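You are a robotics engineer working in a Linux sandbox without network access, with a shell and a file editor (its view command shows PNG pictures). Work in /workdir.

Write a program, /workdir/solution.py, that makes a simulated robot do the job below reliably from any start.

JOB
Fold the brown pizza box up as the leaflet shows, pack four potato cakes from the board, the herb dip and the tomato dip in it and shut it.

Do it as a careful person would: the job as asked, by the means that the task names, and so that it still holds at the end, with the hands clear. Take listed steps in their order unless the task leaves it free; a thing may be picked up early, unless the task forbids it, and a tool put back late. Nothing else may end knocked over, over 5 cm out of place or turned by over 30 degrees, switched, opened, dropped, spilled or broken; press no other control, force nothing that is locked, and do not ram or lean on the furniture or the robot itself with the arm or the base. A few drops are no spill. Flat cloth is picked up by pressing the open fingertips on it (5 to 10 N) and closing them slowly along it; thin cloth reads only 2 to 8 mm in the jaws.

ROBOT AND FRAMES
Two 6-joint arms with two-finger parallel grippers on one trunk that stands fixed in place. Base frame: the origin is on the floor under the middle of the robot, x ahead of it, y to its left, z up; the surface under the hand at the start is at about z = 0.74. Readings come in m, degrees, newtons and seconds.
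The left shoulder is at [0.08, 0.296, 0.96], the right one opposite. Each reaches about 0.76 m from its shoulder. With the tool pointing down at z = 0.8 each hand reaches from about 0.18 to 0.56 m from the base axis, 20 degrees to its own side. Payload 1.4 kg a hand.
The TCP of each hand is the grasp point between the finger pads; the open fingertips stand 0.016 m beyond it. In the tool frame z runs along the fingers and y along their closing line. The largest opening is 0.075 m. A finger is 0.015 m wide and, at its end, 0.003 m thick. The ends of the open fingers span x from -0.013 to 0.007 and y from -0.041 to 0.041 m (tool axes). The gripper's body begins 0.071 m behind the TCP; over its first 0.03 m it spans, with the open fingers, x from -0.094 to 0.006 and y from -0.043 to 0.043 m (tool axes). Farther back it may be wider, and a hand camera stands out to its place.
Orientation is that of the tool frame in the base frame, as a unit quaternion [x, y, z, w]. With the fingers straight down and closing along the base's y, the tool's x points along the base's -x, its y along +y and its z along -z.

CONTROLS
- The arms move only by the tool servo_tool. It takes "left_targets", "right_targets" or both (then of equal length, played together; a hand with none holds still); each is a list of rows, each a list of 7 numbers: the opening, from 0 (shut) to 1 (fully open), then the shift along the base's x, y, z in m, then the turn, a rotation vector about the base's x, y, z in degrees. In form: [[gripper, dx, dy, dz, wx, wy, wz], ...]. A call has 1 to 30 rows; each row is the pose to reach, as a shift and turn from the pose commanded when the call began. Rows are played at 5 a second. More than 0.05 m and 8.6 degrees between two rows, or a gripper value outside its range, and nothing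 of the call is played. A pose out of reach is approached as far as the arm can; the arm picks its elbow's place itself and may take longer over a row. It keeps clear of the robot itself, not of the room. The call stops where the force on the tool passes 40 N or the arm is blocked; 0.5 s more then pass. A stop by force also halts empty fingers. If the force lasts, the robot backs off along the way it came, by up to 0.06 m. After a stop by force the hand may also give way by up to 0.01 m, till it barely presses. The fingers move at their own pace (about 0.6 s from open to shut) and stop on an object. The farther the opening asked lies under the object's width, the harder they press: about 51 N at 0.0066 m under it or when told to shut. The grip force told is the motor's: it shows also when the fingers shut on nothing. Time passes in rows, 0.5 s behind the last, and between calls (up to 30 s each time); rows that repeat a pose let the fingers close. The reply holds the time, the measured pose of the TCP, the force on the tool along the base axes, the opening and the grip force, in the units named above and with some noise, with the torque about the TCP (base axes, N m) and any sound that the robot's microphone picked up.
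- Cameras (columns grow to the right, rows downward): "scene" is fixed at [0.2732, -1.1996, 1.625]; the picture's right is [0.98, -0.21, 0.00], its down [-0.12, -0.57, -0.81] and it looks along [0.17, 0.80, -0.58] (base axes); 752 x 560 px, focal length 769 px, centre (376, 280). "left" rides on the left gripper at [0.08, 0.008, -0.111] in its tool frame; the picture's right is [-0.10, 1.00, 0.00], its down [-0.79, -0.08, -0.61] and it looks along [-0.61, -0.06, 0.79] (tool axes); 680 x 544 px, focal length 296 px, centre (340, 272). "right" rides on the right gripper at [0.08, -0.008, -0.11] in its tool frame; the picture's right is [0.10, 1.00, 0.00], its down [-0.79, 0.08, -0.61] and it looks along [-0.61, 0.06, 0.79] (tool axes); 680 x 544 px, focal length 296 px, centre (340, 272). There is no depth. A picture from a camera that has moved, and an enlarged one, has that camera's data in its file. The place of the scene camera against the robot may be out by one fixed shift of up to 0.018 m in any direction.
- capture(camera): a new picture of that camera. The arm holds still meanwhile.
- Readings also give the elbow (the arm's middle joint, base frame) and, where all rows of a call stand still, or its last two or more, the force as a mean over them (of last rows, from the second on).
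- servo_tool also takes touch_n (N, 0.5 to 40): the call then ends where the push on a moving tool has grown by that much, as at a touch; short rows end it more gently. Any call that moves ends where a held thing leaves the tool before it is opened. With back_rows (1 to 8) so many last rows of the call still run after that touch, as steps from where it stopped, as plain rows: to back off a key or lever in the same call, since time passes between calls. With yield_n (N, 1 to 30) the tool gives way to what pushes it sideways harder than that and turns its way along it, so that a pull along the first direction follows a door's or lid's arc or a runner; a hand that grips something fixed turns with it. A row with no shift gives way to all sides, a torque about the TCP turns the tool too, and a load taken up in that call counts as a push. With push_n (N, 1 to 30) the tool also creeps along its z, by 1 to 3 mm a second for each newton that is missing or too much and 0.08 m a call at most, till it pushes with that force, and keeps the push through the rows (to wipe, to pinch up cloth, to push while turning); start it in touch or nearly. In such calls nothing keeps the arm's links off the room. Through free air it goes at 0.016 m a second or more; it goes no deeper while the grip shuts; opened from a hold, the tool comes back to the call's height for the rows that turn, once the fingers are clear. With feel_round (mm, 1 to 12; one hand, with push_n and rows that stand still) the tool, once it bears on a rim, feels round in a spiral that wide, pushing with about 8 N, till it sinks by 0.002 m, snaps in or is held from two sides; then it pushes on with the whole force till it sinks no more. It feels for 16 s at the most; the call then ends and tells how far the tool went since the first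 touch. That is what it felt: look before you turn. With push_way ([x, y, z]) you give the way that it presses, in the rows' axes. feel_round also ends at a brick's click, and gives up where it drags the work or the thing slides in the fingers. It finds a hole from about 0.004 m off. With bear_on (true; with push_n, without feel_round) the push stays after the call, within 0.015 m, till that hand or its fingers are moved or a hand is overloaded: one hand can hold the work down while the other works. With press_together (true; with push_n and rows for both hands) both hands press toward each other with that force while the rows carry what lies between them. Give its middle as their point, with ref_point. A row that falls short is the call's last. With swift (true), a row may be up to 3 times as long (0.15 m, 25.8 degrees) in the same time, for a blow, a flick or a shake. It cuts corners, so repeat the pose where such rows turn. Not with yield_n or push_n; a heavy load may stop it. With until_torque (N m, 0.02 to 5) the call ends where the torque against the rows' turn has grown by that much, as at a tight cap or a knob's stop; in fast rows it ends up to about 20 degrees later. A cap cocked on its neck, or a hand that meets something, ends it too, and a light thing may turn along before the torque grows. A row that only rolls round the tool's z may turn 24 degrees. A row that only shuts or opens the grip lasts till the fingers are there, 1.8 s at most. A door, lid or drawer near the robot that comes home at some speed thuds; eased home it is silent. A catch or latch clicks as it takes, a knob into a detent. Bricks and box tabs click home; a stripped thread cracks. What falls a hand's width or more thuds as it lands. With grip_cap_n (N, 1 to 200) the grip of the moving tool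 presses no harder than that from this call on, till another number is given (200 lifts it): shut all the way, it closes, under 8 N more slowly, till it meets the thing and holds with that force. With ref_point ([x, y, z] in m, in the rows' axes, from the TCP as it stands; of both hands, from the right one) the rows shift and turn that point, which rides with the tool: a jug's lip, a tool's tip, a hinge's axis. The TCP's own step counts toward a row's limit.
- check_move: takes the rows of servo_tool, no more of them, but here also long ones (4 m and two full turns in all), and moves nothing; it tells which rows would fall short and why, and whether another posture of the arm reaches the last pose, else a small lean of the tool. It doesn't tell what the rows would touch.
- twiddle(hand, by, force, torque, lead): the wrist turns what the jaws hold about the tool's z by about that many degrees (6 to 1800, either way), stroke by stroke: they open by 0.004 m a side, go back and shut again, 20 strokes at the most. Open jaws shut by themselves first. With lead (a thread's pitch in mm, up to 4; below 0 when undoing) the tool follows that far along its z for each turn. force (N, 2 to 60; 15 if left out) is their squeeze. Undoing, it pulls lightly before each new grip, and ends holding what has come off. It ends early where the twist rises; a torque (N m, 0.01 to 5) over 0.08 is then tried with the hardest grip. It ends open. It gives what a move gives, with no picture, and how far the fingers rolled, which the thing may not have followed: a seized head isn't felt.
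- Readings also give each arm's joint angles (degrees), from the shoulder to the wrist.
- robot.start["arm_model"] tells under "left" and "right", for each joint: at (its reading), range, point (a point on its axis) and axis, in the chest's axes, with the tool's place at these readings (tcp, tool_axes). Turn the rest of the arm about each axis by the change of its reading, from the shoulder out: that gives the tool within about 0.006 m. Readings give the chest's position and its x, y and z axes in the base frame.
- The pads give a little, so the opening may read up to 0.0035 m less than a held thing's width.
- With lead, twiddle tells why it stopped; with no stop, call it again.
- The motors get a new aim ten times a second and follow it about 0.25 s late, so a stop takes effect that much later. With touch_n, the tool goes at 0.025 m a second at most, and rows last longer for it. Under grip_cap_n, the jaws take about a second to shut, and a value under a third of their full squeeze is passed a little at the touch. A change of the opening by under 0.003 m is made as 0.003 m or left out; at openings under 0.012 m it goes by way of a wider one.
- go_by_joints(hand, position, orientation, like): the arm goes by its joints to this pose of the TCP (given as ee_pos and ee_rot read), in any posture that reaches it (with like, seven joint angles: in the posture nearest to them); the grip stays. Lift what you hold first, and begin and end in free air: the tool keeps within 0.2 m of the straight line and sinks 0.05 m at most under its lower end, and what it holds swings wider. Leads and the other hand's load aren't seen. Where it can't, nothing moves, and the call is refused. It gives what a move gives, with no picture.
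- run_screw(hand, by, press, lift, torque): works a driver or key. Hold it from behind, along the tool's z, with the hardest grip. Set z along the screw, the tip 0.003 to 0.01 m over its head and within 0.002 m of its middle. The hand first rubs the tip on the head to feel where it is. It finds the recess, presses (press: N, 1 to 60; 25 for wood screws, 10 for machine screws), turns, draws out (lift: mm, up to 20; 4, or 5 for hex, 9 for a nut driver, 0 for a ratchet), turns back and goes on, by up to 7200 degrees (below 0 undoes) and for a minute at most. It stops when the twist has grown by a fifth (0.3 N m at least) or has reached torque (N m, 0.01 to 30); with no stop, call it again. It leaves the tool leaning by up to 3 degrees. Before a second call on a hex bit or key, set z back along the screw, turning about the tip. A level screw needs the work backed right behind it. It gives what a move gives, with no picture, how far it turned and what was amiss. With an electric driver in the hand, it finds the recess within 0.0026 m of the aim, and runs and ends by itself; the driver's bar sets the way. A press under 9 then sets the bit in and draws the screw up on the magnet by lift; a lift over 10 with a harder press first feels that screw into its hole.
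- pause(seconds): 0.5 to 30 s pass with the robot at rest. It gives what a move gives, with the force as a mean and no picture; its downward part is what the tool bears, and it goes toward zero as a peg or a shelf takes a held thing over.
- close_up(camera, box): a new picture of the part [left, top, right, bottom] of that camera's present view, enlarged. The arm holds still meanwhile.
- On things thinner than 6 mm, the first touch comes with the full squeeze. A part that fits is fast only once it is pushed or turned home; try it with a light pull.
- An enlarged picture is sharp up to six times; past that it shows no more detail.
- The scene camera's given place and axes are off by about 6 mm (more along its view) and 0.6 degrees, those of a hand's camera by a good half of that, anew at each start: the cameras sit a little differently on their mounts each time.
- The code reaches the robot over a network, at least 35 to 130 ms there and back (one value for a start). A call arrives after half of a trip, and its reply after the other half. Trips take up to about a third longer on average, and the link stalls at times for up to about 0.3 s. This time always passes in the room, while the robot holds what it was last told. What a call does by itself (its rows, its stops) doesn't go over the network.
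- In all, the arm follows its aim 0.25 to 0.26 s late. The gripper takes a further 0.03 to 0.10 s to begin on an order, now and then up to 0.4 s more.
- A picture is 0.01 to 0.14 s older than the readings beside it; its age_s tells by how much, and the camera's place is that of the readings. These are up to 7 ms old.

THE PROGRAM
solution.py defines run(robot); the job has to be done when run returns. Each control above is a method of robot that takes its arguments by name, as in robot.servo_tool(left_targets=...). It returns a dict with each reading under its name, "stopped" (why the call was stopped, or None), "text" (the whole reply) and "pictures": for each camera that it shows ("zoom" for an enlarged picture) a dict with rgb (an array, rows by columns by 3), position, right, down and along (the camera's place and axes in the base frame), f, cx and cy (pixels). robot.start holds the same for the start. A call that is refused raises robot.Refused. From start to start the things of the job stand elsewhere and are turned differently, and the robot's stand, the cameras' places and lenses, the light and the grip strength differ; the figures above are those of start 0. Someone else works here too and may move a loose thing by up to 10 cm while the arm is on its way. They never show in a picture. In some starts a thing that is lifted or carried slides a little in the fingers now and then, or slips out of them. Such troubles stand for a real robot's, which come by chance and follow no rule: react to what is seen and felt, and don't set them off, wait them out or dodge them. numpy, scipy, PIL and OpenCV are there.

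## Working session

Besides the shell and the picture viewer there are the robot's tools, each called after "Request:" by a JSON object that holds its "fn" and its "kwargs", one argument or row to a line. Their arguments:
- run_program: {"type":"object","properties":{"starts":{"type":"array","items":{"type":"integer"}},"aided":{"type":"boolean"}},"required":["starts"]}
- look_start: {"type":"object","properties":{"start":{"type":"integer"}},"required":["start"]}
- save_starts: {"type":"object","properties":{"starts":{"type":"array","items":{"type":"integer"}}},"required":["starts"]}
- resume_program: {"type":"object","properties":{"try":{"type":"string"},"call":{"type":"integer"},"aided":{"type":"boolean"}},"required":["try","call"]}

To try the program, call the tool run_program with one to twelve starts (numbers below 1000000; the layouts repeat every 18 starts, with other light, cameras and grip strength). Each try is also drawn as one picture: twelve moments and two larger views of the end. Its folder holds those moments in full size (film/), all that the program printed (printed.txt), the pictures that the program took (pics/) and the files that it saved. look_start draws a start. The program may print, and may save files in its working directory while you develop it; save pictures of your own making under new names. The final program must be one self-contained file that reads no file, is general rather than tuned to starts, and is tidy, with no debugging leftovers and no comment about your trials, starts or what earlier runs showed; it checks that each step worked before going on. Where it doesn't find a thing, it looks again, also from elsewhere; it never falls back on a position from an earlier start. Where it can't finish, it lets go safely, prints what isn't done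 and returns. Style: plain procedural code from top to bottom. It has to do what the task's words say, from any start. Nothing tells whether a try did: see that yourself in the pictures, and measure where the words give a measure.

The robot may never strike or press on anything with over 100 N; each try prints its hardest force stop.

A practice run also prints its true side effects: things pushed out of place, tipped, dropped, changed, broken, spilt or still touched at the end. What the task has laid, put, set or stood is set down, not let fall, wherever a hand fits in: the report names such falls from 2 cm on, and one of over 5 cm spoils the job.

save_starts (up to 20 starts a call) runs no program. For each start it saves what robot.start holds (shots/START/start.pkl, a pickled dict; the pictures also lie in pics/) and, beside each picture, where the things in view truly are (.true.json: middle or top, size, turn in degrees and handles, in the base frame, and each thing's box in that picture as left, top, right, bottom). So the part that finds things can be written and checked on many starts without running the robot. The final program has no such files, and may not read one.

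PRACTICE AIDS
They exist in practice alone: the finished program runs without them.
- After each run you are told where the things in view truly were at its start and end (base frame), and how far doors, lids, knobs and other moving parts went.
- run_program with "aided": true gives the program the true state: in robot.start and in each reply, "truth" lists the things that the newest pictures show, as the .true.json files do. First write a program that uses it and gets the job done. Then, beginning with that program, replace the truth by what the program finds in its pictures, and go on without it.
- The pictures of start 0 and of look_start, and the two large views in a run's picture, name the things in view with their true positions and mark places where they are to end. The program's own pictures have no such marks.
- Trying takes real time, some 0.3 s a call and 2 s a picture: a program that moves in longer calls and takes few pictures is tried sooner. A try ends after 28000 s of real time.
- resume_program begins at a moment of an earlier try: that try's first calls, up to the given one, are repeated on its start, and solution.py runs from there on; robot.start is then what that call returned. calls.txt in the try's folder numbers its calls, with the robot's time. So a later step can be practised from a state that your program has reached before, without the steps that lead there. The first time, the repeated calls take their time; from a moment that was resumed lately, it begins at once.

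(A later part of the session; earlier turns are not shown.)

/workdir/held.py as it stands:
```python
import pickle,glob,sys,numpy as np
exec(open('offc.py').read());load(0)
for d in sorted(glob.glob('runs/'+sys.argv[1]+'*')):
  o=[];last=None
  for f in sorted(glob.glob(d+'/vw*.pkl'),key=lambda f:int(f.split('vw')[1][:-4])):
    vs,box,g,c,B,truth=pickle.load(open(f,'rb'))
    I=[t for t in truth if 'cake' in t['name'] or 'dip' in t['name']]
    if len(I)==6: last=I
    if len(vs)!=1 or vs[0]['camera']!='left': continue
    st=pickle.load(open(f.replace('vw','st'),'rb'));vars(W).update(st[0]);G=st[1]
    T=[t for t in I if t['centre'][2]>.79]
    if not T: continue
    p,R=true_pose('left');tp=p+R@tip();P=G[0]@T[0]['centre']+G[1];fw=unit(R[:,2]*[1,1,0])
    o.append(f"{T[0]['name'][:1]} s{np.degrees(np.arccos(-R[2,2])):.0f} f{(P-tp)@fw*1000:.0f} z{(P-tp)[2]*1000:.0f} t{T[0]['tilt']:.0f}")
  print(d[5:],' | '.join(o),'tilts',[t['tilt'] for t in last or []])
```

Request:
{"fn": "run_program", "kwargs": {
  "starts": [38,40,43,45,46,47,48,50,52,53],
  "aided": true
}}

```text
start 38: the program ran to its end; ended at 2006 s after 1320 calls; force stops 0; side effects: none; picture: runs/130_start38/film.png
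truly, at the start (base frame, m): brown pizza box middle [0.472, -0.199, 0.741], turned 180.0 degrees; potato cake middle [0.529, 0.287, 0.758], turned 1.0 degrees; brown pizza box inside top [0.472, -0.2, 0.743], turned 180.0 degrees; potato cake middle [0.529, 0.2, 0.758], turned 141.0 degrees; potato cake middle [0.443, 0.283, 0.758], turned 71.0 degrees; potato cake middle [0.443, 0.195, 0.758], turned -149.0 degrees; herb dip middle [0.531, 0.109, 0.761], turned -179.0 degrees; tomato dip middle [0.445, 0.107, 0.761], turned -179.0 degrees; brown pizza box right front ear middle [0.351, -0.07, 0.741], turned to -0.0 degrees (shut 90.0, open 0.0); brown pizza box right side middle [0.35, -0.198, 0.741], turned to 0.0 degrees (shut 90.0, open 0.0); brown pizza box front wall middle [0.473, -0.071, 0.741], turned to -0.0 degrees (shut 90.0, open 0.0); brown pizza box wall top middle [0.474, -0.043, 0.741], turned to -0.0 degrees (shut 90.0, open 0.0); brown pizza box inner wall middle [0.474, -0.014, 0.741], turned to 0.0 degrees (shut 90.0, open 0.0); brown pizza box right back ear middle [0.349, -0.325, 0.741], turned to 0.0 degrees (shut 90.0, open 0.0); brown pizza box back wall middle [0.471, -0.326, 0.741], turned to -0.0 degrees (shut 90.0, open 0.0); brown pizza box left front ear middle [0.595, -0.072, 0.741], turned to -0.0 degrees (shut 90.0, open 0.0)
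truly, at the end (base frame, m): board middle [0.487, 0.198, 0.744], turned -179.0 degrees; brown pizza box wall top middle [0.399, 0.049, 0.793], turned to 80.8 degrees (shut 90.0, open 0.0); brown pizza box front wall middle [0.399, 0.052, 0.767], turned to 89.5 degrees (shut 90.0, open 0.0); brown pizza box inner wall middle [0.4, 0.045, 0.768], turned to 98.3 degrees (shut 90.0, open 0.0)
truly, parts that move: brown pizza box right front ear turns from 90 (shut) to 0 (open) degrees: -0 at the start, -1.1 to 101.4 on the way, 89.6 at the end; brown pizza box right side turns from 90 (shut) to 0 (open) degrees: 0 at the start, 0 to 127 on the way, 90.4 at the end; brown pizza box front wall turns from 90 (shut) to 0 (open) degrees: -0 at the start, -0.8 to 92 on the way, 89.5 at the end; brown pizza box wall top turns from 90 (shut) to 0 (open) degrees: -0 at the start, -0 to 83.7 on the way, 80.8 at the end; brown pizza box inner wall turns from 90 (shut) to 0 (open) degrees: 0 at the start, -1.4 to 121.1 on the way, 98.3 at the end; brown pizza box right back ear turns from 90 (shut) to 0 (open) degrees: 0 at the start, -1.1 to 161.7 on the way, 89.5 at the end; brown pizza box back wall turns from 90 (shut) to 0 (open) degrees: -0 at the start, -0.2 to 90.5 on the way, 88.1 at the end; brown pizza box left front ear turns from 90 (shut) to 0 (open) degrees: -0 at the start, -23.1 to 153 on the way, 89.6 at the end
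food 79; up 491; in 605; wall 750; wings 1072; lid 1122; packing 1278; box 1315;

start 40: the program ran to its end; ended at 1807 s after 1260 calls; force stops 0; side effects: none; picture: runs/130_start40/film.png
truly, at the start (base frame, m): brown pizza box middle [0.509, -0.236, 0.741], turned 158.0 degrees; potato cake middle [0.569, 0.151, 0.758], turned -22.0 degrees; brown pizza box inside top [0.509, -0.237, 0.743], turned 158.0 degrees; potato cake middle [0.482, 0.069, 0.758], turned 48.0 degrees; potato cake middle [0.568, 0.065, 0.758], turned -92.0 degrees; potato cake middle [0.481, 0.155, 0.758], turned 118.0 degrees; herb dip middle [0.391, 0.071, 0.761], turned 88.0 degrees; tomato dip middle [0.393, 0.157, 0.761], turned 88.0 degrees; board middle [0.48, 0.111, 0.744], turned 88.0 degrees; brown pizza box right side middle [0.396, -0.189, 0.741], turned to 0.0 degrees (shut 90.0, open 0.0); brown pizza box right front ear middle [0.445, -0.071, 0.741], turned to -0.0 degrees (shut 90.0, open 0.0); brown pizza box right back ear middle [0.348, -0.306, 0.741], turned to 0.0 degrees (shut 90.0, open 0.0); brown pizza box front wall middle [0.558, -0.118, 0.741], turned to -0.0 degrees (shut 90.0, open 0.0); brown pizza box wall top middle [0.569, -0.091, 0.741], turned to -0.0 degrees (shut 90.0, open 0.0); brown pizza box inner wall middle [0.58, -0.065, 0.741], turned to 0.0 degrees (shut 90.0, open 0.0); brown pizza box back wall middle [0.461, -0.353, 0.741], turned to -0.0 degrees (shut 90.0, open 0.0)
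truly, at the end (base frame, m): board middle [0.48, 0.111, 0.744], turned 88.0 degrees; brown pizza box wall top middle [0.39, -0.003, 0.793], turned to 80.9 degrees (shut 90.0, open 0.0); brown pizza box front wall middle [0.389, 0.001, 0.767], turned to 89.5 degrees (shut 90.0, open 0.0); brown pizza box back wall middle [0.409, -0.203, 0.767], turned to 87.6 degrees (shut 90.0, open 0.0); brown pizza box inner wall middle [0.39, -0.006, 0.768], turned to 98.3 degrees (shut 90.0, open 0.0)
truly, parts that move: brown pizza box right side turns from 90 (shut) to 0 (open) degrees: 0 at the start, 0 to 128.8 on the way, 89.9 at the end; brown pizza box right front ear turns from 90 (shut) to 0 (open) degrees: -0 at the start, -0.8 to 163.9 on the way, 89.6 at the end; brown pizza box right back ear turns from 90 (shut) to 0 (open) degrees: 0 at the start, -0.8 to 163.5 on the way, 89.5 at the end; brown pizza box front wall turns from 90 (shut) to 0 (open) degrees: -0 at the start, -1.5 to 91.8 on the way, 89.5 at the end; brown pizza box wall top turns from 90 (shut) to 0 (open) degrees: -0 at the start, -0 to 83.8 on the way, 80.9 at the end; brown pizza box inner wall turns from 90 (shut) to 0 (open) degrees: 0 at the start, 0 to 121.3 on the way, 98.3 at the end; brown pizza box back wall turns from 90 (shut) to 0 (open) degrees: -0 at the start, -0.4 to 90.5 on the way, 87.6 at the end; brown pizza box lid flap turns from 90 (shut) to 0 (open) degrees: 0 at the start, 0 to 102.9 on the way, 85.4 at the end
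food 79; up 471; in 571; wall 716; wings 1004; lid 1054; packing 1216; box 1255;

start 43: the program ran to its end; ended at 1795 s after 1209 calls; force stops 1, the hardest at 40 N; side effects: none; picture: runs/130_start43/film.png
truly, at the start (base frame, m): brown pizza box middle [0.503, -0.127, 0.741], turned 165.0 degrees; potato cake middle [0.532, 0.292, 0.758], turned 98.0 degrees; brown pizza box inside top [0.502, -0.129, 0.743], turned 165.0 degrees; potato cake middle [0.503, 0.211, 0.758], turned 28.0 degrees; potato cake middle [0.584, 0.178, 0.758], turned -112.0 degrees; potato cake middle [0.614, 0.259, 0.758], turned -42.0 degrees; herb dip middle [0.418, 0.243, 0.761], turned 68.0 degrees; tomato dip middle [0.45, 0.323, 0.761], turned 68.0 degrees; brown pizza box right side middle [0.384, -0.096, 0.741], turned to 0.0 degrees (shut 90.0, open 0.0); brown pizza box right front ear middle [0.417, 0.027, 0.741], turned to -0.0 degrees (shut 90.0, open 0.0); brown pizza box right back ear middle [0.352, -0.218, 0.741], turned to 0.0 degrees (shut 90.0, open 0.0); brown pizza box front wall middle [0.535, -0.004, 0.741], turned to -0.0 degrees (shut 90.0, open 0.0); brown pizza box back wall middle [0.47, -0.25, 0.741], turned to -0.0 degrees (shut 90.0, open 0.0); brown pizza box wall top middle [0.543, 0.024, 0.741], turned to -0.0 degrees (shut 90.0, open 0.0); brown pizza box right lid wing middle [0.329, -0.343, 0.741], turned to 0.0 degrees (shut 90.0, open 0.0); brown pizza box inner wall middle [0.55, 0.051, 0.741], turned to 0.0 degrees (shut 90.0, open 0.0)
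truly, at the end (base frame, m): board middle [0.516, 0.251, 0.744], turned 68.0 degrees; brown pizza box wall top middle [0.398, 0.026, 0.793], turned to 84.8 degrees (shut 90.0, open 0.0); brown pizza box front wall middle [0.398, 0.029, 0.767], turned to 89.5 degrees (shut 90.0, open 0.0); brown pizza box inner wall middle [0.398, 0.022, 0.768], turned to 94.4 degrees (shut 90.0, open 0.0); brown pizza box back wall middle [0.413, -0.175, 0.767], turned to 87.6 degrees (shut 90.0, open 0.0)
truly, parts that move: brown pizza box right side turns from 90 (shut) to 0 (open) degrees: 0 at the start, 0 to 128 on the way, 90 at the end; brown pizza box right front ear turns from 90 (shut) to 0 (open) degrees: -0 at the start, -1.1 to 164 on the way, 89.6 at the end; brown pizza box right back ear turns from 90 (shut) to 0 (open) degrees: 0 at the start, -0.1 to 163.3 on the way, 89.5 at the end; brown pizza box front wall turns from 90 (shut) to 0 (open) degrees: -0 at the start, -0.9 to 90.7 on the way, 89.5 at the end; brown pizza box back wall turns from 90 (shut) to 0 (open) degrees: -0 at the start, -0.3 to 90.5 on the way, 87.6 at the end; brown pizza box wall top turns from 90 (shut) to 0 (open) degrees: -0 at the start, -0 to 87.8 on the way, 84.8 at the end; brown pizza box right lid wing turns from 90 (shut) to 0 (open) degrees: 0 at the start, 0 to 125.9 on the way, 90.8 at the end; brown pizza box inner wall turns from 90 (shut) to 0 (open) degrees: 0 at the start, 0 to 121.6 on the way, 94.4 at the end
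food 79; up 401; in 499; wall 652; wings 929; lid 982; packing 1167; box 1204;

start 45: the program ran to its end; ended at 1866 s after 1323 calls; force stops 0; side effects: none; picture: runs/130_start45/film.png
truly, at the start (base frame, m): brown pizza box middle [0.489, -0.259, 0.741], turned 173.0 degrees; potato cake middle [0.404, 0.014, 0.758], turned 162.0 degrees; brown pizza box inside top [0.489, -0.261, 0.743], turned 173.0 degrees; potato cake middle [0.492, 0.016, 0.758], turned -58.0 degrees; potato cake middle [0.399, 0.1, 0.758], turned 92.0 degrees; potato cake middle [0.486, 0.101, 0.758], turned -128.0 degrees; herb dip middle [0.577, 0.105, 0.761], turned -88.0 degrees; tomato dip middle [0.58, 0.019, 0.761], turned -88.0 degrees; brown pizza box right side middle [0.368, -0.244, 0.741], turned to 0.0 degrees (shut 90.0, open 0.0); brown pizza box right front ear middle [0.384, -0.118, 0.741], turned to -0.0 degrees (shut 90.0, open 0.0); brown pizza box right back ear middle [0.352, -0.37, 0.741], turned to 0.0 degrees (shut 90.0, open 0.0); brown pizza box front wall middle [0.505, -0.133, 0.741], turned to -0.0 degrees (shut 90.0, open 0.0); brown pizza box wall top middle [0.509, -0.104, 0.741], turned to -0.0 degrees (shut 90.0, open 0.0); brown pizza box back wall middle [0.473, -0.386, 0.741], turned to -0.0 degrees (shut 90.0, open 0.0); brown pizza box inner wall middle [0.512, -0.076, 0.741], turned to 0.0 degrees (shut 90.0, open 0.0); brown pizza box right lid wing middle [0.346, -0.496, 0.741], turned to 0.0 degrees (shut 90.0, open 0.0)
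truly, at the end (base frame, m): board middle [0.49, 0.066, 0.744], turned -90.0 degrees; brown pizza box wall top middle [0.344, -0.034, 0.793], turned to 84.5 degrees (shut 90.0, open 0.0); brown pizza box front wall middle [0.344, -0.03, 0.767], turned to 89.5 degrees (shut 90.0, open 0.0); brown pizza box inner wall middle [0.344, -0.037, 0.768], turned to 94.6 degrees (shut 90.0, open 0.0); brown pizza box right lid wing middle [0.257, -0.14, 0.769], turned to 90.7 degrees (shut 90.0, open 0.0)
truly, parts that move: brown pizza box right side turns from 90 (shut) to 0 (open) degrees: 0 at the start, 0 to 96.9 on the way, 90.1 at the end; brown pizza box right front ear turns from 90 (shut) to 0 (open) degrees: -0 at the start, -0.8 to 163.7 on the way, 89.6 at the end; brown pizza box right back ear turns from 90 (shut) to 0 (open) degrees: 0 at the start, 0 to 161.9 on the way, 89.5 at the end; brown pizza box front wall turns from 90 (shut) to 0 (open) degrees: -0 at the start, -1 to 90.6 on the way, 89.5 at the end; brown pizza box wall top turns from 90 (shut) to 0 (open) degrees: -0 at the start, -0 to 88.2 on the way, 84.5 at the end; brown pizza box back wall turns from 90 (shut) to 0 (open) degrees: -0 at the start, -0.6 to 90.5 on the way, 88.1 at the end; brown pizza box inner wall turns from 90 (shut) to 0 (open) degrees: 0 at the start, 0 to 122.5 on the way, 94.6 at the end; brown pizza box right lid wing turns from 90 (shut) to 0 (open) degrees: 0 at the start, 0 to 127.8 on the way, 90.7 at the end
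food 82; up 460; in 560; wall 788; wings 1064; lid 1114; packing 1279; box 1318;

start 46: the program ran to its end; ended at 1929 s after 1268 calls; force stops 0; side effects: potato cake broken; potato cake was dropped, not set down; potato cake was let fall 7 cm into its place; picture: runs/130_start46/film.png
truly, at the start (base frame, m): brown pizza box middle [0.489, -0.244, 0.741], turned 161.0 degrees; potato cake middle [0.381, 0.143, 0.758], turned 165.0 degrees; brown pizza box inside top [0.488, -0.245, 0.743], turned 161.0 degrees; potato cake middle [0.444, 0.085, 0.758], turned 95.0 degrees; potato cake middle [0.506, 0.146, 0.758], turned -45.0 degrees; potato cake middle [0.443, 0.205, 0.758], turned 25.0 degrees; herb dip middle [0.381, 0.019, 0.761], turned 135.0 degrees; tomato dip middle [0.319, 0.08, 0.761], turned 135.0 degrees; brown pizza box right side middle [0.373, -0.205, 0.741], turned to 0.0 degrees (shut 90.0, open 0.0); board middle [0.412, 0.112, 0.744], turned 135.0 degrees; brown pizza box right front ear middle [0.414, -0.084, 0.741], turned to -0.0 degrees (shut 90.0, open 0.0); brown pizza box right back ear middle [0.333, -0.325, 0.741], turned to 0.0 degrees (shut 90.0, open 0.0); brown pizza box front wall middle [0.529, -0.123, 0.741], turned to -0.0 degrees (shut 90.0, open 0.0); brown pizza box wall top middle [0.539, -0.096, 0.741], turned to -0.0 degrees (shut 90.0, open 0.0); brown pizza box inner wall middle [0.548, -0.069, 0.741], turned to 0.0 degrees (shut 90.0, open 0.0); brown pizza box back wall middle [0.448, -0.364, 0.741], turned to -0.0 degrees (shut 90.0, open 0.0)
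truly, at the end (base frame, m): board middle [0.412, 0.121, 0.744], turned 134.0 degrees; brown pizza box back wall middle [0.348, -0.245, 0.767], turned to 87.6 degrees (shut 90.0, open 0.0); brown pizza box right lid wing middle [0.247, -0.157, 0.769], turned to 90.7 degrees (shut 90.0, open 0.0); brown pizza box right side middle [0.242, -0.153, 0.767], turned to 90.2 degrees (shut 90.0, open 0.0); brown pizza box lid middle [0.338, -0.15, 0.789], turned to 94.3 degrees (shut 90.0, open 0.0); brown pizza box wall top middle [0.327, -0.045, 0.793], turned to 84.8 degrees (shut 90.0, open 0.0); brown pizza box front wall middle [0.327, -0.041, 0.767], turned to 89.5 degrees (shut 90.0, open 0.0)
truly, parts that move: brown pizza box right side turns from 90 (shut) to 0 (open) degrees: 0 at the start, 0 to 98.3 on the way, 90.2 at the end; brown pizza box right front ear turns from 90 (shut) to 0 (open) degrees: -0 at the start, -0.9 to 162.9 on the way, 89.6 at the end; brown pizza box right back ear turns from 90 (shut) to 0 (open) degrees: 0 at the start, -0.8 to 162.4 on the way, 89.5 at the end; brown pizza box front wall turns from 90 (shut) to 0 (open) degrees: -0 at the start, -1 to 90.6 on the way, 89.5 at the end; brown pizza box wall top turns from 90 (shut) to 0 (open) degrees: -0 at the start, -0 to 88.1 on the way, 84.8 at the end; brown pizza box inner wall turns from 90 (shut) to 0 (open) degrees: 0 at the start, -1.1 to 122 on the way, 94.3 at the end; brown pizza box back wall turns from 90 (shut) to 0 (open) degrees: -0 at the start, -0.5 to 90.5 on the way, 87.6 at the end; brown pizza box left side turns from 90 (shut) to 0 (open) degrees: 0 at the start, 0 to 148.2 on the way, 89.6 at the end
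food 79; up 461; in 573; wall 726; wings 1002; lid 1052; packing 1223; box 1263;

start 47: the program ran to its end; ended at 1646 s after 1166 calls; force stops 0; side effects: none; picture: runs/130_start47/film.png
truly, at the start (base frame, m): brown pizza box middle [0.523, -0.252, 0.741], turned 150.0 degrees; potato cake middle [0.617, 0.015, 0.758], turned -104.0 degrees; brown pizza box inside top [0.522, -0.254, 0.743], turned 150.0 degrees; potato cake middle [0.551, 0.121, 0.758], turned 106.0 degrees; potato cake middle [0.636, 0.099, 0.758], turned -34.0 degrees; potato cake middle [0.533, 0.037, 0.758], turned 36.0 degrees; herb dip middle [0.444, 0.058, 0.761], turned 76.0 degrees; tomato dip middle [0.465, 0.142, 0.761], turned 76.0 degrees; brown pizza box right side middle [0.418, -0.191, 0.741], turned to 0.0 degrees (shut 90.0, open 0.0); brown pizza box right front ear middle [0.482, -0.081, 0.741], turned to -0.0 degrees (shut 90.0, open 0.0); brown pizza box right back ear middle [0.354, -0.301, 0.741], turned to 0.0 degrees (shut 90.0, open 0.0); brown pizza box front wall middle [0.587, -0.142, 0.741], turned to -0.0 degrees (shut 90.0, open 0.0); brown pizza box back wall middle [0.459, -0.362, 0.741], turned to -0.0 degrees (shut 90.0, open 0.0); brown pizza box right lid wing middle [0.299, -0.414, 0.741], turned to 0.0 degrees (shut 90.0, open 0.0); brown pizza box wall top middle [0.602, -0.117, 0.741], turned to -0.0 degrees (shut 90.0, open 0.0); board middle [0.54, 0.079, 0.744], turned 76.0 degrees
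truly, at the end (base frame, m): brown pizza box wall top middle [0.379, -0.003, 0.793], turned to 84.9 degrees (shut 90.0, open 0.0); brown pizza box front wall middle [0.379, 0.001, 0.767], turned to 89.5 degrees (shut 90.0, open 0.0); brown pizza box inner wall middle [0.379, -0.006, 0.768], turned to 94.5 degrees (shut 90.0, open 0.0); brown pizza box back wall middle [0.392, -0.203, 0.767], turned to 87.6 degrees (shut 90.0, open 0.0); board middle [0.541, 0.083, 0.744], turned 75.0 degrees
truly, parts that move: brown pizza box right side turns from 90 (shut) to 0 (open) degrees: 0 at the start, 0 to 120 on the way, 90.1 at the end; brown pizza box right front ear turns from 90 (shut) to 0 (open) degrees: -0 at the start, -0.4 to 164.8 on the way, 89.6 at the end; brown pizza box right back ear turns from 90 (shut) to 0 (open) degrees: 0 at the start, -0.3 to 163.2 on the way, 89.5 at the end; brown pizza box front wall turns from 90 (shut) to 0 (open) degrees: -0 at the start, -1.6 to 92 on the way, 89.5 at the end; brown pizza box back wall turns from 90 (shut) to 0 (open) degrees: -0 at the start, -0.3 to 90.5 on the way, 87.6 at the end; brown pizza box right lid wing turns from 90 (shut) to 0 (open) degrees: 0 at the start, 0 to 123 on the way, 90.4 at the end; brown pizza box wall top turns from 90 (shut) to 0 (open) degrees: -0 at the start, -0 to 89.5 on the way, 84.9 at the end; brown pizza box lid flap turns from 90 (shut) to 0 (open) degrees: 0 at the start, 0 to 104.4 on the way, 85.3 at the end
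food 79; up 395; in 493; wall 634; wings 918; lid 968; packing 1124; box 1161;

start 48: the program ran to its end; ended at 1737 s after 1237 calls; force stops 0; side effects: none; picture: runs/130_start48/film.png
truly, at the start (base frame, m): brown pizza box middle [0.483, -0.223, 0.741], turned 167.0 degrees; potato cake middle [0.544, 0.109, 0.758], turned -79.0 degrees; brown pizza box inside top [0.483, -0.225, 0.743], turned 167.0 degrees; potato cake middle [0.525, 0.193, 0.758], turned -9.0 degrees; potato cake middle [0.438, 0.176, 0.758], turned 131.0 degrees; potato cake middle [0.458, 0.093, 0.758], turned 61.0 degrees; herb dip middle [0.369, 0.074, 0.761], turned 101.0 degrees; tomato dip middle [0.352, 0.158, 0.761], turned 101.0 degrees; brown pizza box right front ear middle [0.393, -0.072, 0.741], turned to -0.0 degrees (shut 90.0, open 0.0); brown pizza box right side middle [0.364, -0.196, 0.741], turned to 0.0 degrees (shut 90.0, open 0.0); brown pizza box front wall middle [0.511, -0.099, 0.741], turned to -0.0 degrees (shut 90.0, open 0.0); brown pizza box wall top middle [0.518, -0.071, 0.741], turned to -0.0 degrees (shut 90.0, open 0.0); brown pizza box right back ear middle [0.336, -0.32, 0.741], turned to 0.0 degrees (shut 90.0, open 0.0); brown pizza box inner wall middle [0.524, -0.043, 0.741], turned to 0.0 degrees (shut 90.0, open 0.0); brown pizza box back wall middle [0.455, -0.347, 0.741], turned to -0.0 degrees (shut 90.0, open 0.0); board middle [0.447, 0.133, 0.744], turned 101.0 degrees
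truly, at the end (base frame, m): board middle [0.447, 0.133, 0.744], turned 101.0 degrees; brown pizza box wall top middle [0.401, 0.022, 0.793], turned to 80.2 degrees (shut 90.0, open 0.0); brown pizza box front wall middle [0.401, 0.025, 0.767], turned to 89.5 degrees (shut 90.0, open 0.0); brown pizza box inner wall middle [0.402, 0.018, 0.769], turned to 99.0 degrees (shut 90.0, open 0.0); brown pizza box back wall middle [0.419, -0.179, 0.767], turned to 87.6 degrees (shut 90.0, open 0.0)
truly, parts that move: brown pizza box right front ear turns from 90 (shut) to 0 (open) degrees: -0 at the start, -1.2 to 163.1 on the way, 89.6 at the end; brown pizza box right side turns from 90 (shut) to 0 (open) degrees: 0 at the start, 0 to 127.9 on the way, 89.9 at the end; brown pizza box front wall turns from 90 (shut) to 0 (open) degrees: -0 at the start, -1.8 to 90.6 on the way, 89.5 at the end; brown pizza box wall top turns from 90 (shut) to 0 (open) degrees: -0 at the start, -0 to 83.5 on the way, 80.2 at the end; brown pizza box right back ear turns from 90 (shut) to 0 (open) degrees: 0 at the start, -0.9 to 163.1 on the way, 89.5 at the end; brown pizza box inner wall turns from 90 (shut) to 0 (open) degrees: 0 at the start, -1.2 to 122.2 on the way, 99 at the end; brown pizza box back wall turns from 90 (shut) to 0 (open) degrees: -0 at the start, -0.3 to 90.5 on the way, 87.6 at the end; brown pizza box right lid wing turns from 90 (shut) to 0 (open) degrees: 0 at the start, 0 to 123.8 on the way, 90.4 at the end
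food 79; up 443; in 541; wall 679; wings 987; lid 1039; packing 1195; box 1232;

start 50: the program ran to its end; ended at 1836 s after 1266 calls; force stops 0; side effects: none; picture: runs/130_start50/film.png
truly, at the start (base frame, m): brown pizza box middle [0.469, -0.301, 0.741], turned 172.0 degrees; potato cake middle [0.533, 0.119, 0.758], turned 144.0 degrees; brown pizza box inside top [0.469, -0.303, 0.743], turned 172.0 degrees; potato cake middle [0.448, 0.109, 0.758], turned -146.0 degrees; potato cake middle [0.528, 0.205, 0.758], turned 4.0 degrees; potato cake middle [0.442, 0.197, 0.758], turned 74.0 degrees; herb dip middle [0.541, 0.028, 0.761], turned -176.0 degrees; tomato dip middle [0.455, 0.021, 0.761], turned -176.0 degrees; brown pizza box right front ear middle [0.365, -0.159, 0.741], turned to -0.0 degrees (shut 90.0, open 0.0); brown pizza box right side middle [0.348, -0.285, 0.741], turned to 0.0 degrees (shut 90.0, open 0.0); brown pizza box wall top middle [0.49, -0.147, 0.741], turned to -0.0 degrees (shut 90.0, open 0.0); brown pizza box front wall middle [0.486, -0.175, 0.741], turned to -0.0 degrees (shut 90.0, open 0.0); brown pizza box inner wall middle [0.494, -0.118, 0.741], turned to 0.0 degrees (shut 90.0, open 0.0); brown pizza box right back ear middle [0.332, -0.411, 0.741], turned to 0.0 degrees (shut 90.0, open 0.0); board middle [0.491, 0.112, 0.744], turned -176.0 degrees; brown pizza box left front ear middle [0.607, -0.191, 0.741], turned to -0.0 degrees (shut 90.0, open 0.0)
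truly, at the end (base frame, m): board middle [0.493, 0.124, 0.744], turned -177.0 degrees; brown pizza box back wall middle [0.35, -0.227, 0.767], turned to 88.1 degrees (shut 90.0, open 0.0); brown pizza box wall top middle [0.337, -0.026, 0.793], turned to 81.0 degrees (shut 90.0, open 0.0); brown pizza box front wall middle [0.337, -0.023, 0.767], turned to 89.5 degrees (shut 90.0, open 0.0); brown pizza box inner wall middle [0.337, -0.03, 0.768], turned to 98.1 degrees (shut 90.0, open 0.0)
truly, parts that move: brown pizza box right front ear turns from 90 (shut) to 0 (open) degrees: -0 at the start, -0.4 to 163.1 on the way, 89.6 at the end; brown pizza box right side turns from 90 (shut) to 0 (open) degrees: 0 at the start, 0 to 111.9 on the way, 89.9 at the end; brown pizza box wall top turns from 90 (shut) to 0 (open) degrees: -0 at the start, -0 to 84 on the way, 81 at the end; brown pizza box front wall turns from 90 (shut) to 0 (open) degrees: -0 at the start, -0.6 to 92 on the way, 89.5 at the end; brown pizza box inner wall turns from 90 (shut) to 0 (open) degrees: 0 at the start, 0 to 121.2 on the way, 98.1 at the end; brown pizza box right back ear turns from 90 (shut) to 0 (open) degrees: 0 at the start, -0.4 to 161.6 on the way, 89.5 at the end; brown pizza box left front ear turns from 90 (shut) to 0 (open) degrees: -0 at the start, -21.6 to 155.6 on the way, 89.6 at the end; brown pizza box right lid wing turns from 90 (shut) to 0 (open) degrees: 0 at the start, 0 to 129 on the way, 90.6 at the end
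food 79; up 477; in 589; wall 734; wings 1010; lid 1062; packing 1221; box 1261;

start 52: the program ran to its end; ended at 1959 s after 1346 calls; force stops 1, the hardest at 40 N; side effects: none; picture: runs/130_start52/film.png
truly, at the start (base frame, m): brown pizza box middle [0.386, -0.291, 0.741], turned 171.0 degrees; potato cake middle [0.356, 0.113, 0.758], turned -140.0 degrees; brown pizza box inside top [0.386, -0.293, 0.743], turned 171.0 degrees; potato cake middle [0.271, 0.13, 0.758], turned 80.0 degrees; potato cake middle [0.344, 0.028, 0.758], turned -70.0 degrees; potato cake middle [0.257, 0.045, 0.758], turned 150.0 degrees; herb dip middle [0.446, 0.098, 0.761], turned -100.0 degrees; tomato dip middle [0.43, 0.013, 0.761], turned -100.0 degrees; brown pizza box right side middle [0.265, -0.273, 0.741], turned to 0.0 degrees (shut 90.0, open 0.0); brown pizza box right front ear middle [0.284, -0.147, 0.741], turned to -0.0 degrees (shut 90.0, open 0.0); brown pizza box front wall middle [0.405, -0.165, 0.741], turned to -0.0 degrees (shut 90.0, open 0.0); brown pizza box wall top middle [0.409, -0.137, 0.741], turned to -0.0 degrees (shut 90.0, open 0.0); brown pizza box inner wall middle [0.414, -0.109, 0.741], turned to 0.0 degrees (shut 90.0, open 0.0); brown pizza box right back ear middle [0.247, -0.398, 0.741], turned to 0.0 degrees (shut 90.0, open 0.0); brown pizza box back wall middle [0.367, -0.417, 0.741], turned to -0.0 degrees (shut 90.0, open 0.0); brown pizza box left side middle [0.507, -0.309, 0.741], turned to 0.0 degrees (shut 90.0, open 0.0)
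truly, at the end (base frame, m): brown pizza box middle [0.331, -0.137, 0.741], turned -175.0 degrees; board middle [0.352, 0.074, 0.744], turned -100.0 degrees; brown pizza box back wall middle [0.34, -0.239, 0.767], turned to 88.0 degrees (shut 90.0, open 0.0); brown pizza box right lid wing middle [0.239, -0.15, 0.769], turned to 90.2 degrees (shut 90.0, open 0.0); brown pizza box wall top middle [0.322, -0.039, 0.793], turned to 80.8 degrees (shut 90.0, open 0.0); brown pizza box right side middle [0.234, -0.146, 0.767], turned to 89.9 degrees (shut 90.0, open 0.0); brown pizza box lid middle [0.331, -0.144, 0.789], turned to 94.0 degrees (shut 90.0, open 0.0); brown pizza box front wall middle [0.321, -0.036, 0.767], turned to 89.5 degrees (shut 90.0, open 0.0); brown pizza box inner wall middle [0.322, -0.043, 0.768], turned to 98.3 degrees (shut 90.0, open 0.0)
truly, parts that move: brown pizza box right side turns from 90 (shut) to 0 (open) degrees: 0 at the start, 0 to 124.3 on the way, 89.9 at the end; brown pizza box right front ear turns from 90 (shut) to 0 (open) degrees: -0 at the start, -1.1 to 162.8 on the way, 89.6 at the end; brown pizza box front wall turns from 90 (shut) to 0 (open) degrees: -0 at the start, -1 to 90.6 on the way, 89.5 at the end; brown pizza box wall top turns from 90 (shut) to 0 (open) degrees: -0 at the start, -0 to 83.7 on the way, 80.8 at the end; brown pizza box inner wall turns from 90 (shut) to 0 (open) degrees: 0 at the start, -0.1 to 121.9 on the way, 98.3 at the end; brown pizza box right back ear turns from 90 (shut) to 0 (open) degrees: 0 at the start, -1.1 to 162.5 on the way, 89.5 at the end; brown pizza box back wall turns from 90 (shut) to 0 (open) degrees: -0 at the start, -0.4 to 90.5 on the way, 88 at the end;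 brown pizza box left side turns from 90 (shut) to 0 (open) degrees: 0 at the start, 0 to 145.9 on the way, 89.6 at the end
food 79; up 500; in 638; wall 766; wings 1088; lid 1138; packing 1304; box 1341;

start 53: the program ran to its end; ended at 1863 s after 1306 calls; force stops 1, the hardest at 40 N; side effects: none; picture: runs/130_start53/film.png
truly, at the start (base frame, m): brown pizza box middle [0.532, -0.142, 0.741], turned 169.0 degrees; potato cake middle [0.39, 0.214, 0.758], turned 107.0 degrees; brown pizza box inside top [0.531, -0.144, 0.743], turned 169.0 degrees; potato cake middle [0.417, 0.133, 0.758], turned 177.0 degrees; potato cake middle [0.502, 0.157, 0.758], turned -43.0 degrees; potato cake middle [0.474, 0.239, 0.758], turned -113.0 degrees; herb dip middle [0.561, 0.266, 0.761], turned -73.0 degrees; tomato dip middle [0.586, 0.183, 0.761], turned -73.0 degrees; brown pizza box right side middle [0.412, -0.119, 0.741], turned to 0.0 degrees (shut 90.0, open 0.0); brown pizza box right front ear middle [0.436, 0.006, 0.741], turned to -0.0 degrees (shut 90.0, open 0.0); brown pizza box right back ear middle [0.388, -0.244, 0.741], turned to 0.0 degrees (shut 90.0, open 0.0); brown pizza box front wall middle [0.556, -0.017, 0.741], turned to -0.0 degrees (shut 90.0, open 0.0); brown pizza box wall top middle [0.561, 0.011, 0.741], turned to -0.0 degrees (shut 90.0, open 0.0); brown pizza box inner wall middle [0.567, 0.039, 0.741], turned to 0.0 degrees (shut 90.0, open 0.0); brown pizza box back wall middle [0.508, -0.267, 0.741], turned to -0.0 degrees (shut 90.0, open 0.0); board middle [0.489, 0.199, 0.744], turned -73.0 degrees
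truly, at the end (base frame, m): board middle [0.489, 0.199, 0.744], turned -73.0 degrees; brown pizza box wall top middle [0.396, 0.026, 0.793], turned to 83.0 degrees (shut 90.0, open 0.0); brown pizza box front wall middle [0.395, 0.029, 0.767], turned to 89.5 degrees (shut 90.0, open 0.0); brown pizza box inner wall middle [0.396, 0.022, 0.768], turned to 96.3 degrees (shut 90.0, open 0.0); brown pizza box back wall middle [0.41, -0.175, 0.767], turned to 87.6 degrees (shut 90.0, open 0.0)
truly, parts that move: brown pizza box right side turns from 90 (shut) to 0 (open) degrees: 0 at the start, 0 to 130.3 on the way, 89.9 at the end; brown pizza box right front ear turns from 90 (shut) to 0 (open) degrees: -0 at the start, -1 to 163.2 on the way, 89.6 at the end; brown pizza box right back ear turns from 90 (shut) to 0 (open) degrees: 0 at the start, -0.3 to 161.7 on the way, 89.5 at the end; brown pizza box front wall turns from 90 (shut) to 0 (open) degrees: -0 at the start, -0.8 to 90.6 on the way, 89.5 at the end; brown pizza box wall top turns from 90 (shut) to 0 (open) degrees: -0 at the start, -0 to 86.6 on the way, 83 at the end; brown pizza box inner wall turns from 90 (shut) to 0 (open) degrees: 0 at the start, -0.7 to 122.6 on the way, 96.3 at the end; brown pizza box back wall turns from 90 (shut) to 0 (open) degrees: -0 at the start, -0.4 to 90.5 on the way, 87.6 at the end; brown pizza box right lid wing turns from 90 (shut) to 0 (open) degrees: 0 at the start, 0 to 129.8 on the way, 90.6 at the end
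food 79; up 466; in 578; wall 732; wings 1054; lid 1104; packing 1263; box 1301;
```

```bash
cd /workdir && ls && wc -l core.py see.py look.py fold.py front.py lid.py pack.py main.py dev.py && ./lg2.sh 130 | sed -E 's/<stock ([0-9]) [^>]*>/<st\1>/g' | cut -c1-700
```

```text
L.pkl
LAY.pkl
core.py
dev.py
e0.py
e1.py
e10.py
e11.py
e12.py
e13.py
e14.py
e15.py
e16.py
e17.py
e18.py
e2.py
e3.py
e4.py
e5.py
e6.py
e7.py
e8.py
e9.py
fold.py
front.py
held.py
last.sh
lg.sh
lg2.sh
lid.py
look.py
lr.sh
main.py
mk.sh
mke12.sh
offc.py
old
pack.py
pics
pr.sh
runs
see.py
sheet.py
shots
solution.py
start0
t10.py
t11.py
t12.py
t13.py
t14.py
t15.py
t16.py
t17.py
t18.py
t19.py
t20.py
t21.py
t22.py
t23.py
t24.py
t25.py
t26.py
t4.py
t5.py
t5b.py
t9.py
tools.py
v
  307 core.py
  357 see.py
   96 look.py
  278 fold.py
  168 front.py
  126 lid.py
  175 pack.py
   71 main.py
   96 dev.py
 1674 total
== 130_start38
<elbow surveyl 33> <edge 0.272> <st3> |79
 . . iw=2 iw=10 iw=24 ns=18 . ns=31 ns=38 . ns=64 ns=77 . ns=79 . ns=79 . fs=7 fs=11 . fs=30 . fs=68 fs=88 |491
 . ffe=86 . fbe=83 nfe=90 . nbe=83 |605
 . fw=35 iw=32 .  [719:2,0,1.3 75/143] {heard: click, click']} <rim20s> fw=92 |750
 . nw=5 nw=7 nw=12 nw=27 nw=38 nw=66 . nw=93 . fw=12 fw=23 fw=38 . fw=67 fw=93 . f=14 f=28 f=50 |1072
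 . l=-2 bw=33 |1122
 l=-1 bw=32 <st3> <gc42.0/3.5> . <gc40.3/4.4> . <gt44.4/6.6> . <gc43.4/2.7> . <gc42.5/3.5> . <gh44.9/6.6> . l=0 bw=31 <st1> |1278
  l=93 bw=86 |1315

== 130_start40
<elbow surveyl 33> <edge 0.332> <st3> |79
 . . . iw=9 iw=22 ns=6 ns=19 . ns=29 ns=37 . ns=64 . ns=77 . ns=82 . fs=7 . fs=24 . fs=40 . fs=70 fs=88 |471
 ffe=85 . fbe=81 . nfe=91 nbe=84 |571
 . fw=39 iw=32 .   [685:0,-1,0.7 69/171] {heard: click, click']} <rim19s> fw=93 |716
 . nw=18 nw=31 nw=40 nw=64 . nw=94 . fw=13 fw=28 fw=43 . fw=68 fw=93 . f=17 f=31 f=50 |1004
 . l=-0 bw=32 |1054
 l=-1 bw=33 <st3> <gt44.9/6.4> . <gh44.5/2.6> . <gc42.0/4.1> . <gc41.4/4.0> . <gc42.2/3.4> . <gc42.4/3.9> . [1204:-3,-30,0.3 221/319] l=-1 bw=31 <st1> |1216
   l=94 bw=83 |1255

== 130_start43
<elbow surveyl 33> <edge 0.332> <st3> |79
 . . . iw=15 iw=28 ns=17 ns=29 . ns=67 . ns=79 . ns=82 . fs=9 fs=27 . fs=72 fs=88 |401
 . ffe=87 fbe=81 nfe=89 . nbe=85 |499
 . iw=35 fw=37 . [610:1,2,0.9 81/164] {heard: click, click']} <rim32s> fw=92 |652
 . nw=16 nw=31  <HITCH lift_stroke row 14 (right):  40 N (the readings are from after the stop)> nw=61 . nw=94 . fw=11 fw=26 fw=40 . fw=68 fw=92 . f=15 f=30 f=53 |929
 . l=0 bw=31 |982
 l=0 bw=31 <st3> <food 1007 herb dip box -34,-328 err -31,-2 NONE> <HITCH transfer the herb dip is not where it was> l=-1 bw=32 <st3> <gt44.9/6.2> . <gh44.7/3.8> . <gc43.5/2.4> . <gc42.3/3.2> . <gc42.3/3.3> . <gc42.3/3.1> . l=1 bw=30 <st1> |1167
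  l=94 bw=84 |1204

== 130_start45
<elbow surveyl 33> <edge 0.28> <st4> |82
 . . iw=15 iw=28 ns=18 . ns=31 ns=41 . ns=65 . ns=79 . ns=83 . fs=10 . fs=29 . fs=43 . fs=88 |460
 ffe=89 . fbe=80 . nfe=90 nbe=82 |560
 iw=36 fw=40 . [657:0,2,0.0 85/157] {left hand out of reach, approached as fa}  <rim55s> iw=72 fw=53 wt=42 [758:0,1,0.5 85/164] {heard: click, click']} <rim18s> fw=92 |788
 . nw=16 nw=34 nw=42 nw=66 nw=95 . fw=13 fw=27 fw=41 . fw=70 fw=94 . f=17 f=31 f=45 |1064
 . l=-1 bw=32 |1114
 l=-1 bw=32 <st4> <gc42.5/3.5> . <gc42.2/4.0> . <gc42.2/4.0> . <gc41.0/5.1> [1212:0,-9,0.5 58/74] <gh44.9/7.1> . <gt44.6/5.2> . . bw=31 l=0 <st1> |1279
   bw=87 l=91 |1318

== 130_start46
<elbow surveyl 33> <edge 0.232> <st3> |79
 . . iw=3 iw=15 iw=30 . ns=17 ns=28 ns=40 . ns=67 . ns=78 . ns=82 . fs=10 fs=29 . fs=46 . fs=89 |461
 ffe=89 . fbe=79 . nfe=90 . nbe=81 |573
 . iw=37 fw=41 . [684:1,2,-0.2 85/171] {heard: click, click']} <rim34s> fw=93 |726
 . nw=14 nw=30 nw=42 nw=70 nw=94 . fw=10 fw=28 fw=44 . fw=70 fw=94 . f=16 f=32 f=50 |1002
 ns=91 l=-1 bw=32 |1052
 l=-2 bw=32 <st3> <gt44.8/7.0> . <gc43.4/3.1> . <gc42.3/4.0> . <gh44.5/6.8> [1147:-1,8,-0.2 59/59] <gc43.4/3.4>  <HITCH transfer row 16 (left): the held thing left the tool> <elbow risel 40> l=0 bw=31 <st3> <gc43.7/3.3> . l=1 bw=30 <st1> |1223
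   l=97 bw=82(88) |1263

== 130_start47
<elbow surveyl 33> <edge 0.352> <st3> |79
 . . . iw=12 iw=27 ns=15 ns=24 . ns=31 ns=62 . ns=77 . ns=82 . fs=5 . fs=26 fs=73 fs=89 |395
 ffe=85 . fbe=77 . nfe=90 nbe=84 |493
 . fw=39 iw=37 . [604:-2,3,0.3 62/138] {heard: click, click']} <rim18s> fw=93 |634
 . nw=14(20) nw=28 nw=62 . nw=94 <elbow lift_stroker 37> <elbow riser 42> fw=-0 fw=9 . fw=24 fw=40 fw=72 fw=91 . f=15 f=31 f=51 |918
 . bw=33 l=-1 |968
 bw=32 l=-1 <st3> <gt44.7/7.4> . <gh44.9/7.4> . <gc41.4/4.0> . <gc41.4/4.6> [1063:-1,9,0.8 59/61] <gc42.0/3.1> . <gc41.8/3.5> . l=-0 bw=31 <st1> |1124
  bw=89 l=91 |1161

== 130_start48
<elbow surveyl 33> <edge 0.268> <st3> |79
 . iw=3 iw=16 iw=22 iw=30 . ns=19 ns=30 . ns=36 ns=66  ns=77 . ns=81 . fs=10 . fs=25 . fs=43 .  fs=89 |443
 ffe=87 . fbe=80 . nfe=88 nbe=79 |541
 fw=38 iw=36 . [637:1,2,0.3 79/145] {heard: click, click']} <rim30s> fw=93 |679
 . nw=10(16) nw=28 nw=40 nw=63 nw=94 . fw=15 fw=29 fw=40 . fw=72 fw=95 . f=17 f=30 f=41 . f=51 |987
 . l=-1 bw=32 |1039
 bw=33 l=-2 <st3> <gt44.8/5.3> . <gh44.8/5.5> . <gc43.9/3.5> . <gc43.5/3.4> . <gc43.5/2.7> . <gc41.0/5.4> . bw=30 l=2 <st1> |1195
  bw=86 l=92 |1232

== 130_start50
<elbow surveyl 33> <edge 0.28> <st3> |79
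 . iw=15 . iw=25 ns=15 . ns=27 ns=54 . ns=70 . ns=78 . ns=78 . fs=9 . fs=12 . fs=30 . fs=70 fs=87 |477
 ffe=86 . fbe=80 . nfe=88 . nbe=81 |589
 . iw=33 fw=38 .  [703:1,2,0.2 73/151] {heard: click, click']} <rim18s> fw=92 [734:5,5,-0.4 260/292] |734
 . nw=13 nw=34 nw=70 nw=93 . fw=3 fw=10 fw=26 . fw=68 fw=93 . f=16 f=29 . f=53 |1010
 . l=-1 bw=32 |1062
 l=-0 bw=32 <st3> <gc42.0/2.9> .  <gc40.3/4.1> . <gc41.8/2.4> . <gt44.5/3.3> [1160:1,11,-0.3 58/58] <elbow pickl 41> <gc41.8/2.3> . <gh44.5/3.4> . bw=31 l=0 ns=92 <st1> |1221
   nw=85 bw=87 l=92 |1261

== 130_start52
<elbow surveyl 33> <edge 0.188> <st3> |79
 . iw=16 iw=31 . ns=12 ns=23 . ns=35 ns=64 . ns=76 . ns=80 ns=76 . fs=8 .  <HITCH lift_stroke row 7 (right):  40 N (the readings are from after the stop)> fs=9 . . fs=30 . fs=68 fs=87 |500
 ffe=88 . fbe=81 . ns=81 . nfe=88 nbe=83 |638
 fw=38 iw=37 . [736:2,2,0.1 96/168] {heard: click, click']} <rim19s> fw=94 [766:3,5,-0.7 264/299] |766
 . nw=6 nw=12 nw=27 nw=41 nw=67 nw=92 . fw=9 fw=8 fw=25 . fw=45 fw=64 . fw=90 . f=10 f=27 f=47 |1088
 . bw=31 l=-0 |1138
 l=0 bw=31 <st3> <gc42.0/3.4> . <gc43.4/2.5> . <gc43.1/2.7> . <gc42.2/3.4> [1237:0,-5,-0.4 57/73] <gh44.8/6.8> . <gt44.5/4.5> [1279:0,2,-0.5 102/144] . l=-1 bw=31 <st1> |1304
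  bw=86 l=94 |1341

== 130_start53
<elbow surveyl 33> <edge 0.28> <st3> |79
 . . iw=5 iw=20 . iw=30 ns=18 ns=31 . ns=39  <HITCH lift_stroke row 1 (right):  40 N (the readings are from after the stop)> ns=65 . ns=78 . ns=82 . fs=10 . fs=28 . fs=44 . fs=88 |466
 ffe=88 . fbe=80 . nfe=89 . nbe=82 |578
 . fw=37 iw=38 . [690:1,2,-0.0 87/165] {heard: click, click']} <rim30s> fw=93 |732
 . nw=13 nw=31 nw=42 nw=68 nw=94 . fw=13 fw=26 . fw=41 fw=67 . fw=92 . f=15 f=29 f=40 . f=50 |1054
 . l=-1 bw=32 |1104
 l=-3 bw=33 <st3> <gc43.5/2.6> . <gc42.1/2.4> .  <gc38.6/6.5> . <gc43.2/2.9> . <gh44.4/6.5> . <gt44.6/6.1> . bw=32 l=-0 <st1> |1263
  bw=83 l=95 |1301
```

```bash
cd /workdir && python held.py 130 | cut -c1-300
```

```text
130_start38 p s28 f-4 z4 t3 | p s18 f-2 z3 t2 | t s18 f-1 z7 t2 | p s12 f-4 z-2 t0 | p s12 f-2 z3 t1 | h s12 f-10 z-1 t2 tilts [0, 0, 0, 0, 0, 0]
130_start40 t s33 f-2 z8 t3 | h s23 f-2 z6 t2 | p s23 f-0 z6 t3 | p s13 f-1 z8 t1 | p s14 f-10 z-1 t6 | p s11 f-8 z-1 t14 tilts [0, 0, 0, 0, 0, 0]
130_start43 t s29 f0 z5 t3 | h s19 f-0 z6 t3 | p s19 f-0 z2 t3 | p s12 f-0 z7 t1 | p s12 f-9 z1 t8 | p s12 f-12 z-3 t12 tilts [0, 0, 0, 0, 0, 0]
130_start45 p s34 f-2 z2 t2 | p s26 f-3 z1 t2 | p s24 f-2 z2 t3 | p s15 f-2 z4 t3 | h s13 f-8 z0 t8 | t s12 f-7 z3 t18 tilts [0, 0, 0, 0, 0, 0]
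130_start46 t s34 f1 z6 t3 | p s27 f-1 z2 t2 | p s23 f0 z4 t2 | h s15 f1 z7 t3 | p s12 f3 z2 t0 tilts [0, 0, 0, 0, 0, 0]
130_start47 t s34 f1 z6 t3 | h s24 f-0 z6 t3 | p s24 f-1 z7 t3 | p s14 f-3 z3 t9 | p s23 f-2 z5 t17 | p s26 f1 z5 t17 tilts [0, 0, 0, 0, 0, 0]
130_start48 t s30 f0 z5 t2 | h s21 f-2 z5 t2 | p s21 f1 z4 t3 | p s12 f1 z6 t0 | p s12 f-4 z3 t1 | p s11 f-4 z0 t2 tilts [0, 0, 0, 0, 0, 0]
130_start50 p s33 f0 z3 t3 | p s25 f1 z2 t3 | p s23 f-0 z3 t3 | t s14 f3 z8 t2 | p s12 f2 z8 t1 | h s12 f-1 z5 t11 tilts [0, 0, 0, 0, 0, 0]
130_start52 p s35 f-2 z1 t2 | p s28 f2 z3 t3 | p s24 f-0 z3 t3 | p s16 f2 z5 t3 | h s13 f2 z6 t1 | t s12 f3 z9 t0 tilts [0, 0, 0, 0, 0, 0]
130_start53 p s28 f-1 z5 t3 | p s18 f-2 z4 t2 | p s18 f-2 z4 t3 | p s12 f-1 z5 t0 | h s12 f-0 z9 t1 | t s12 f-9 z2 t8 tilts [0, 0, 0, 0, 0, 0]
```

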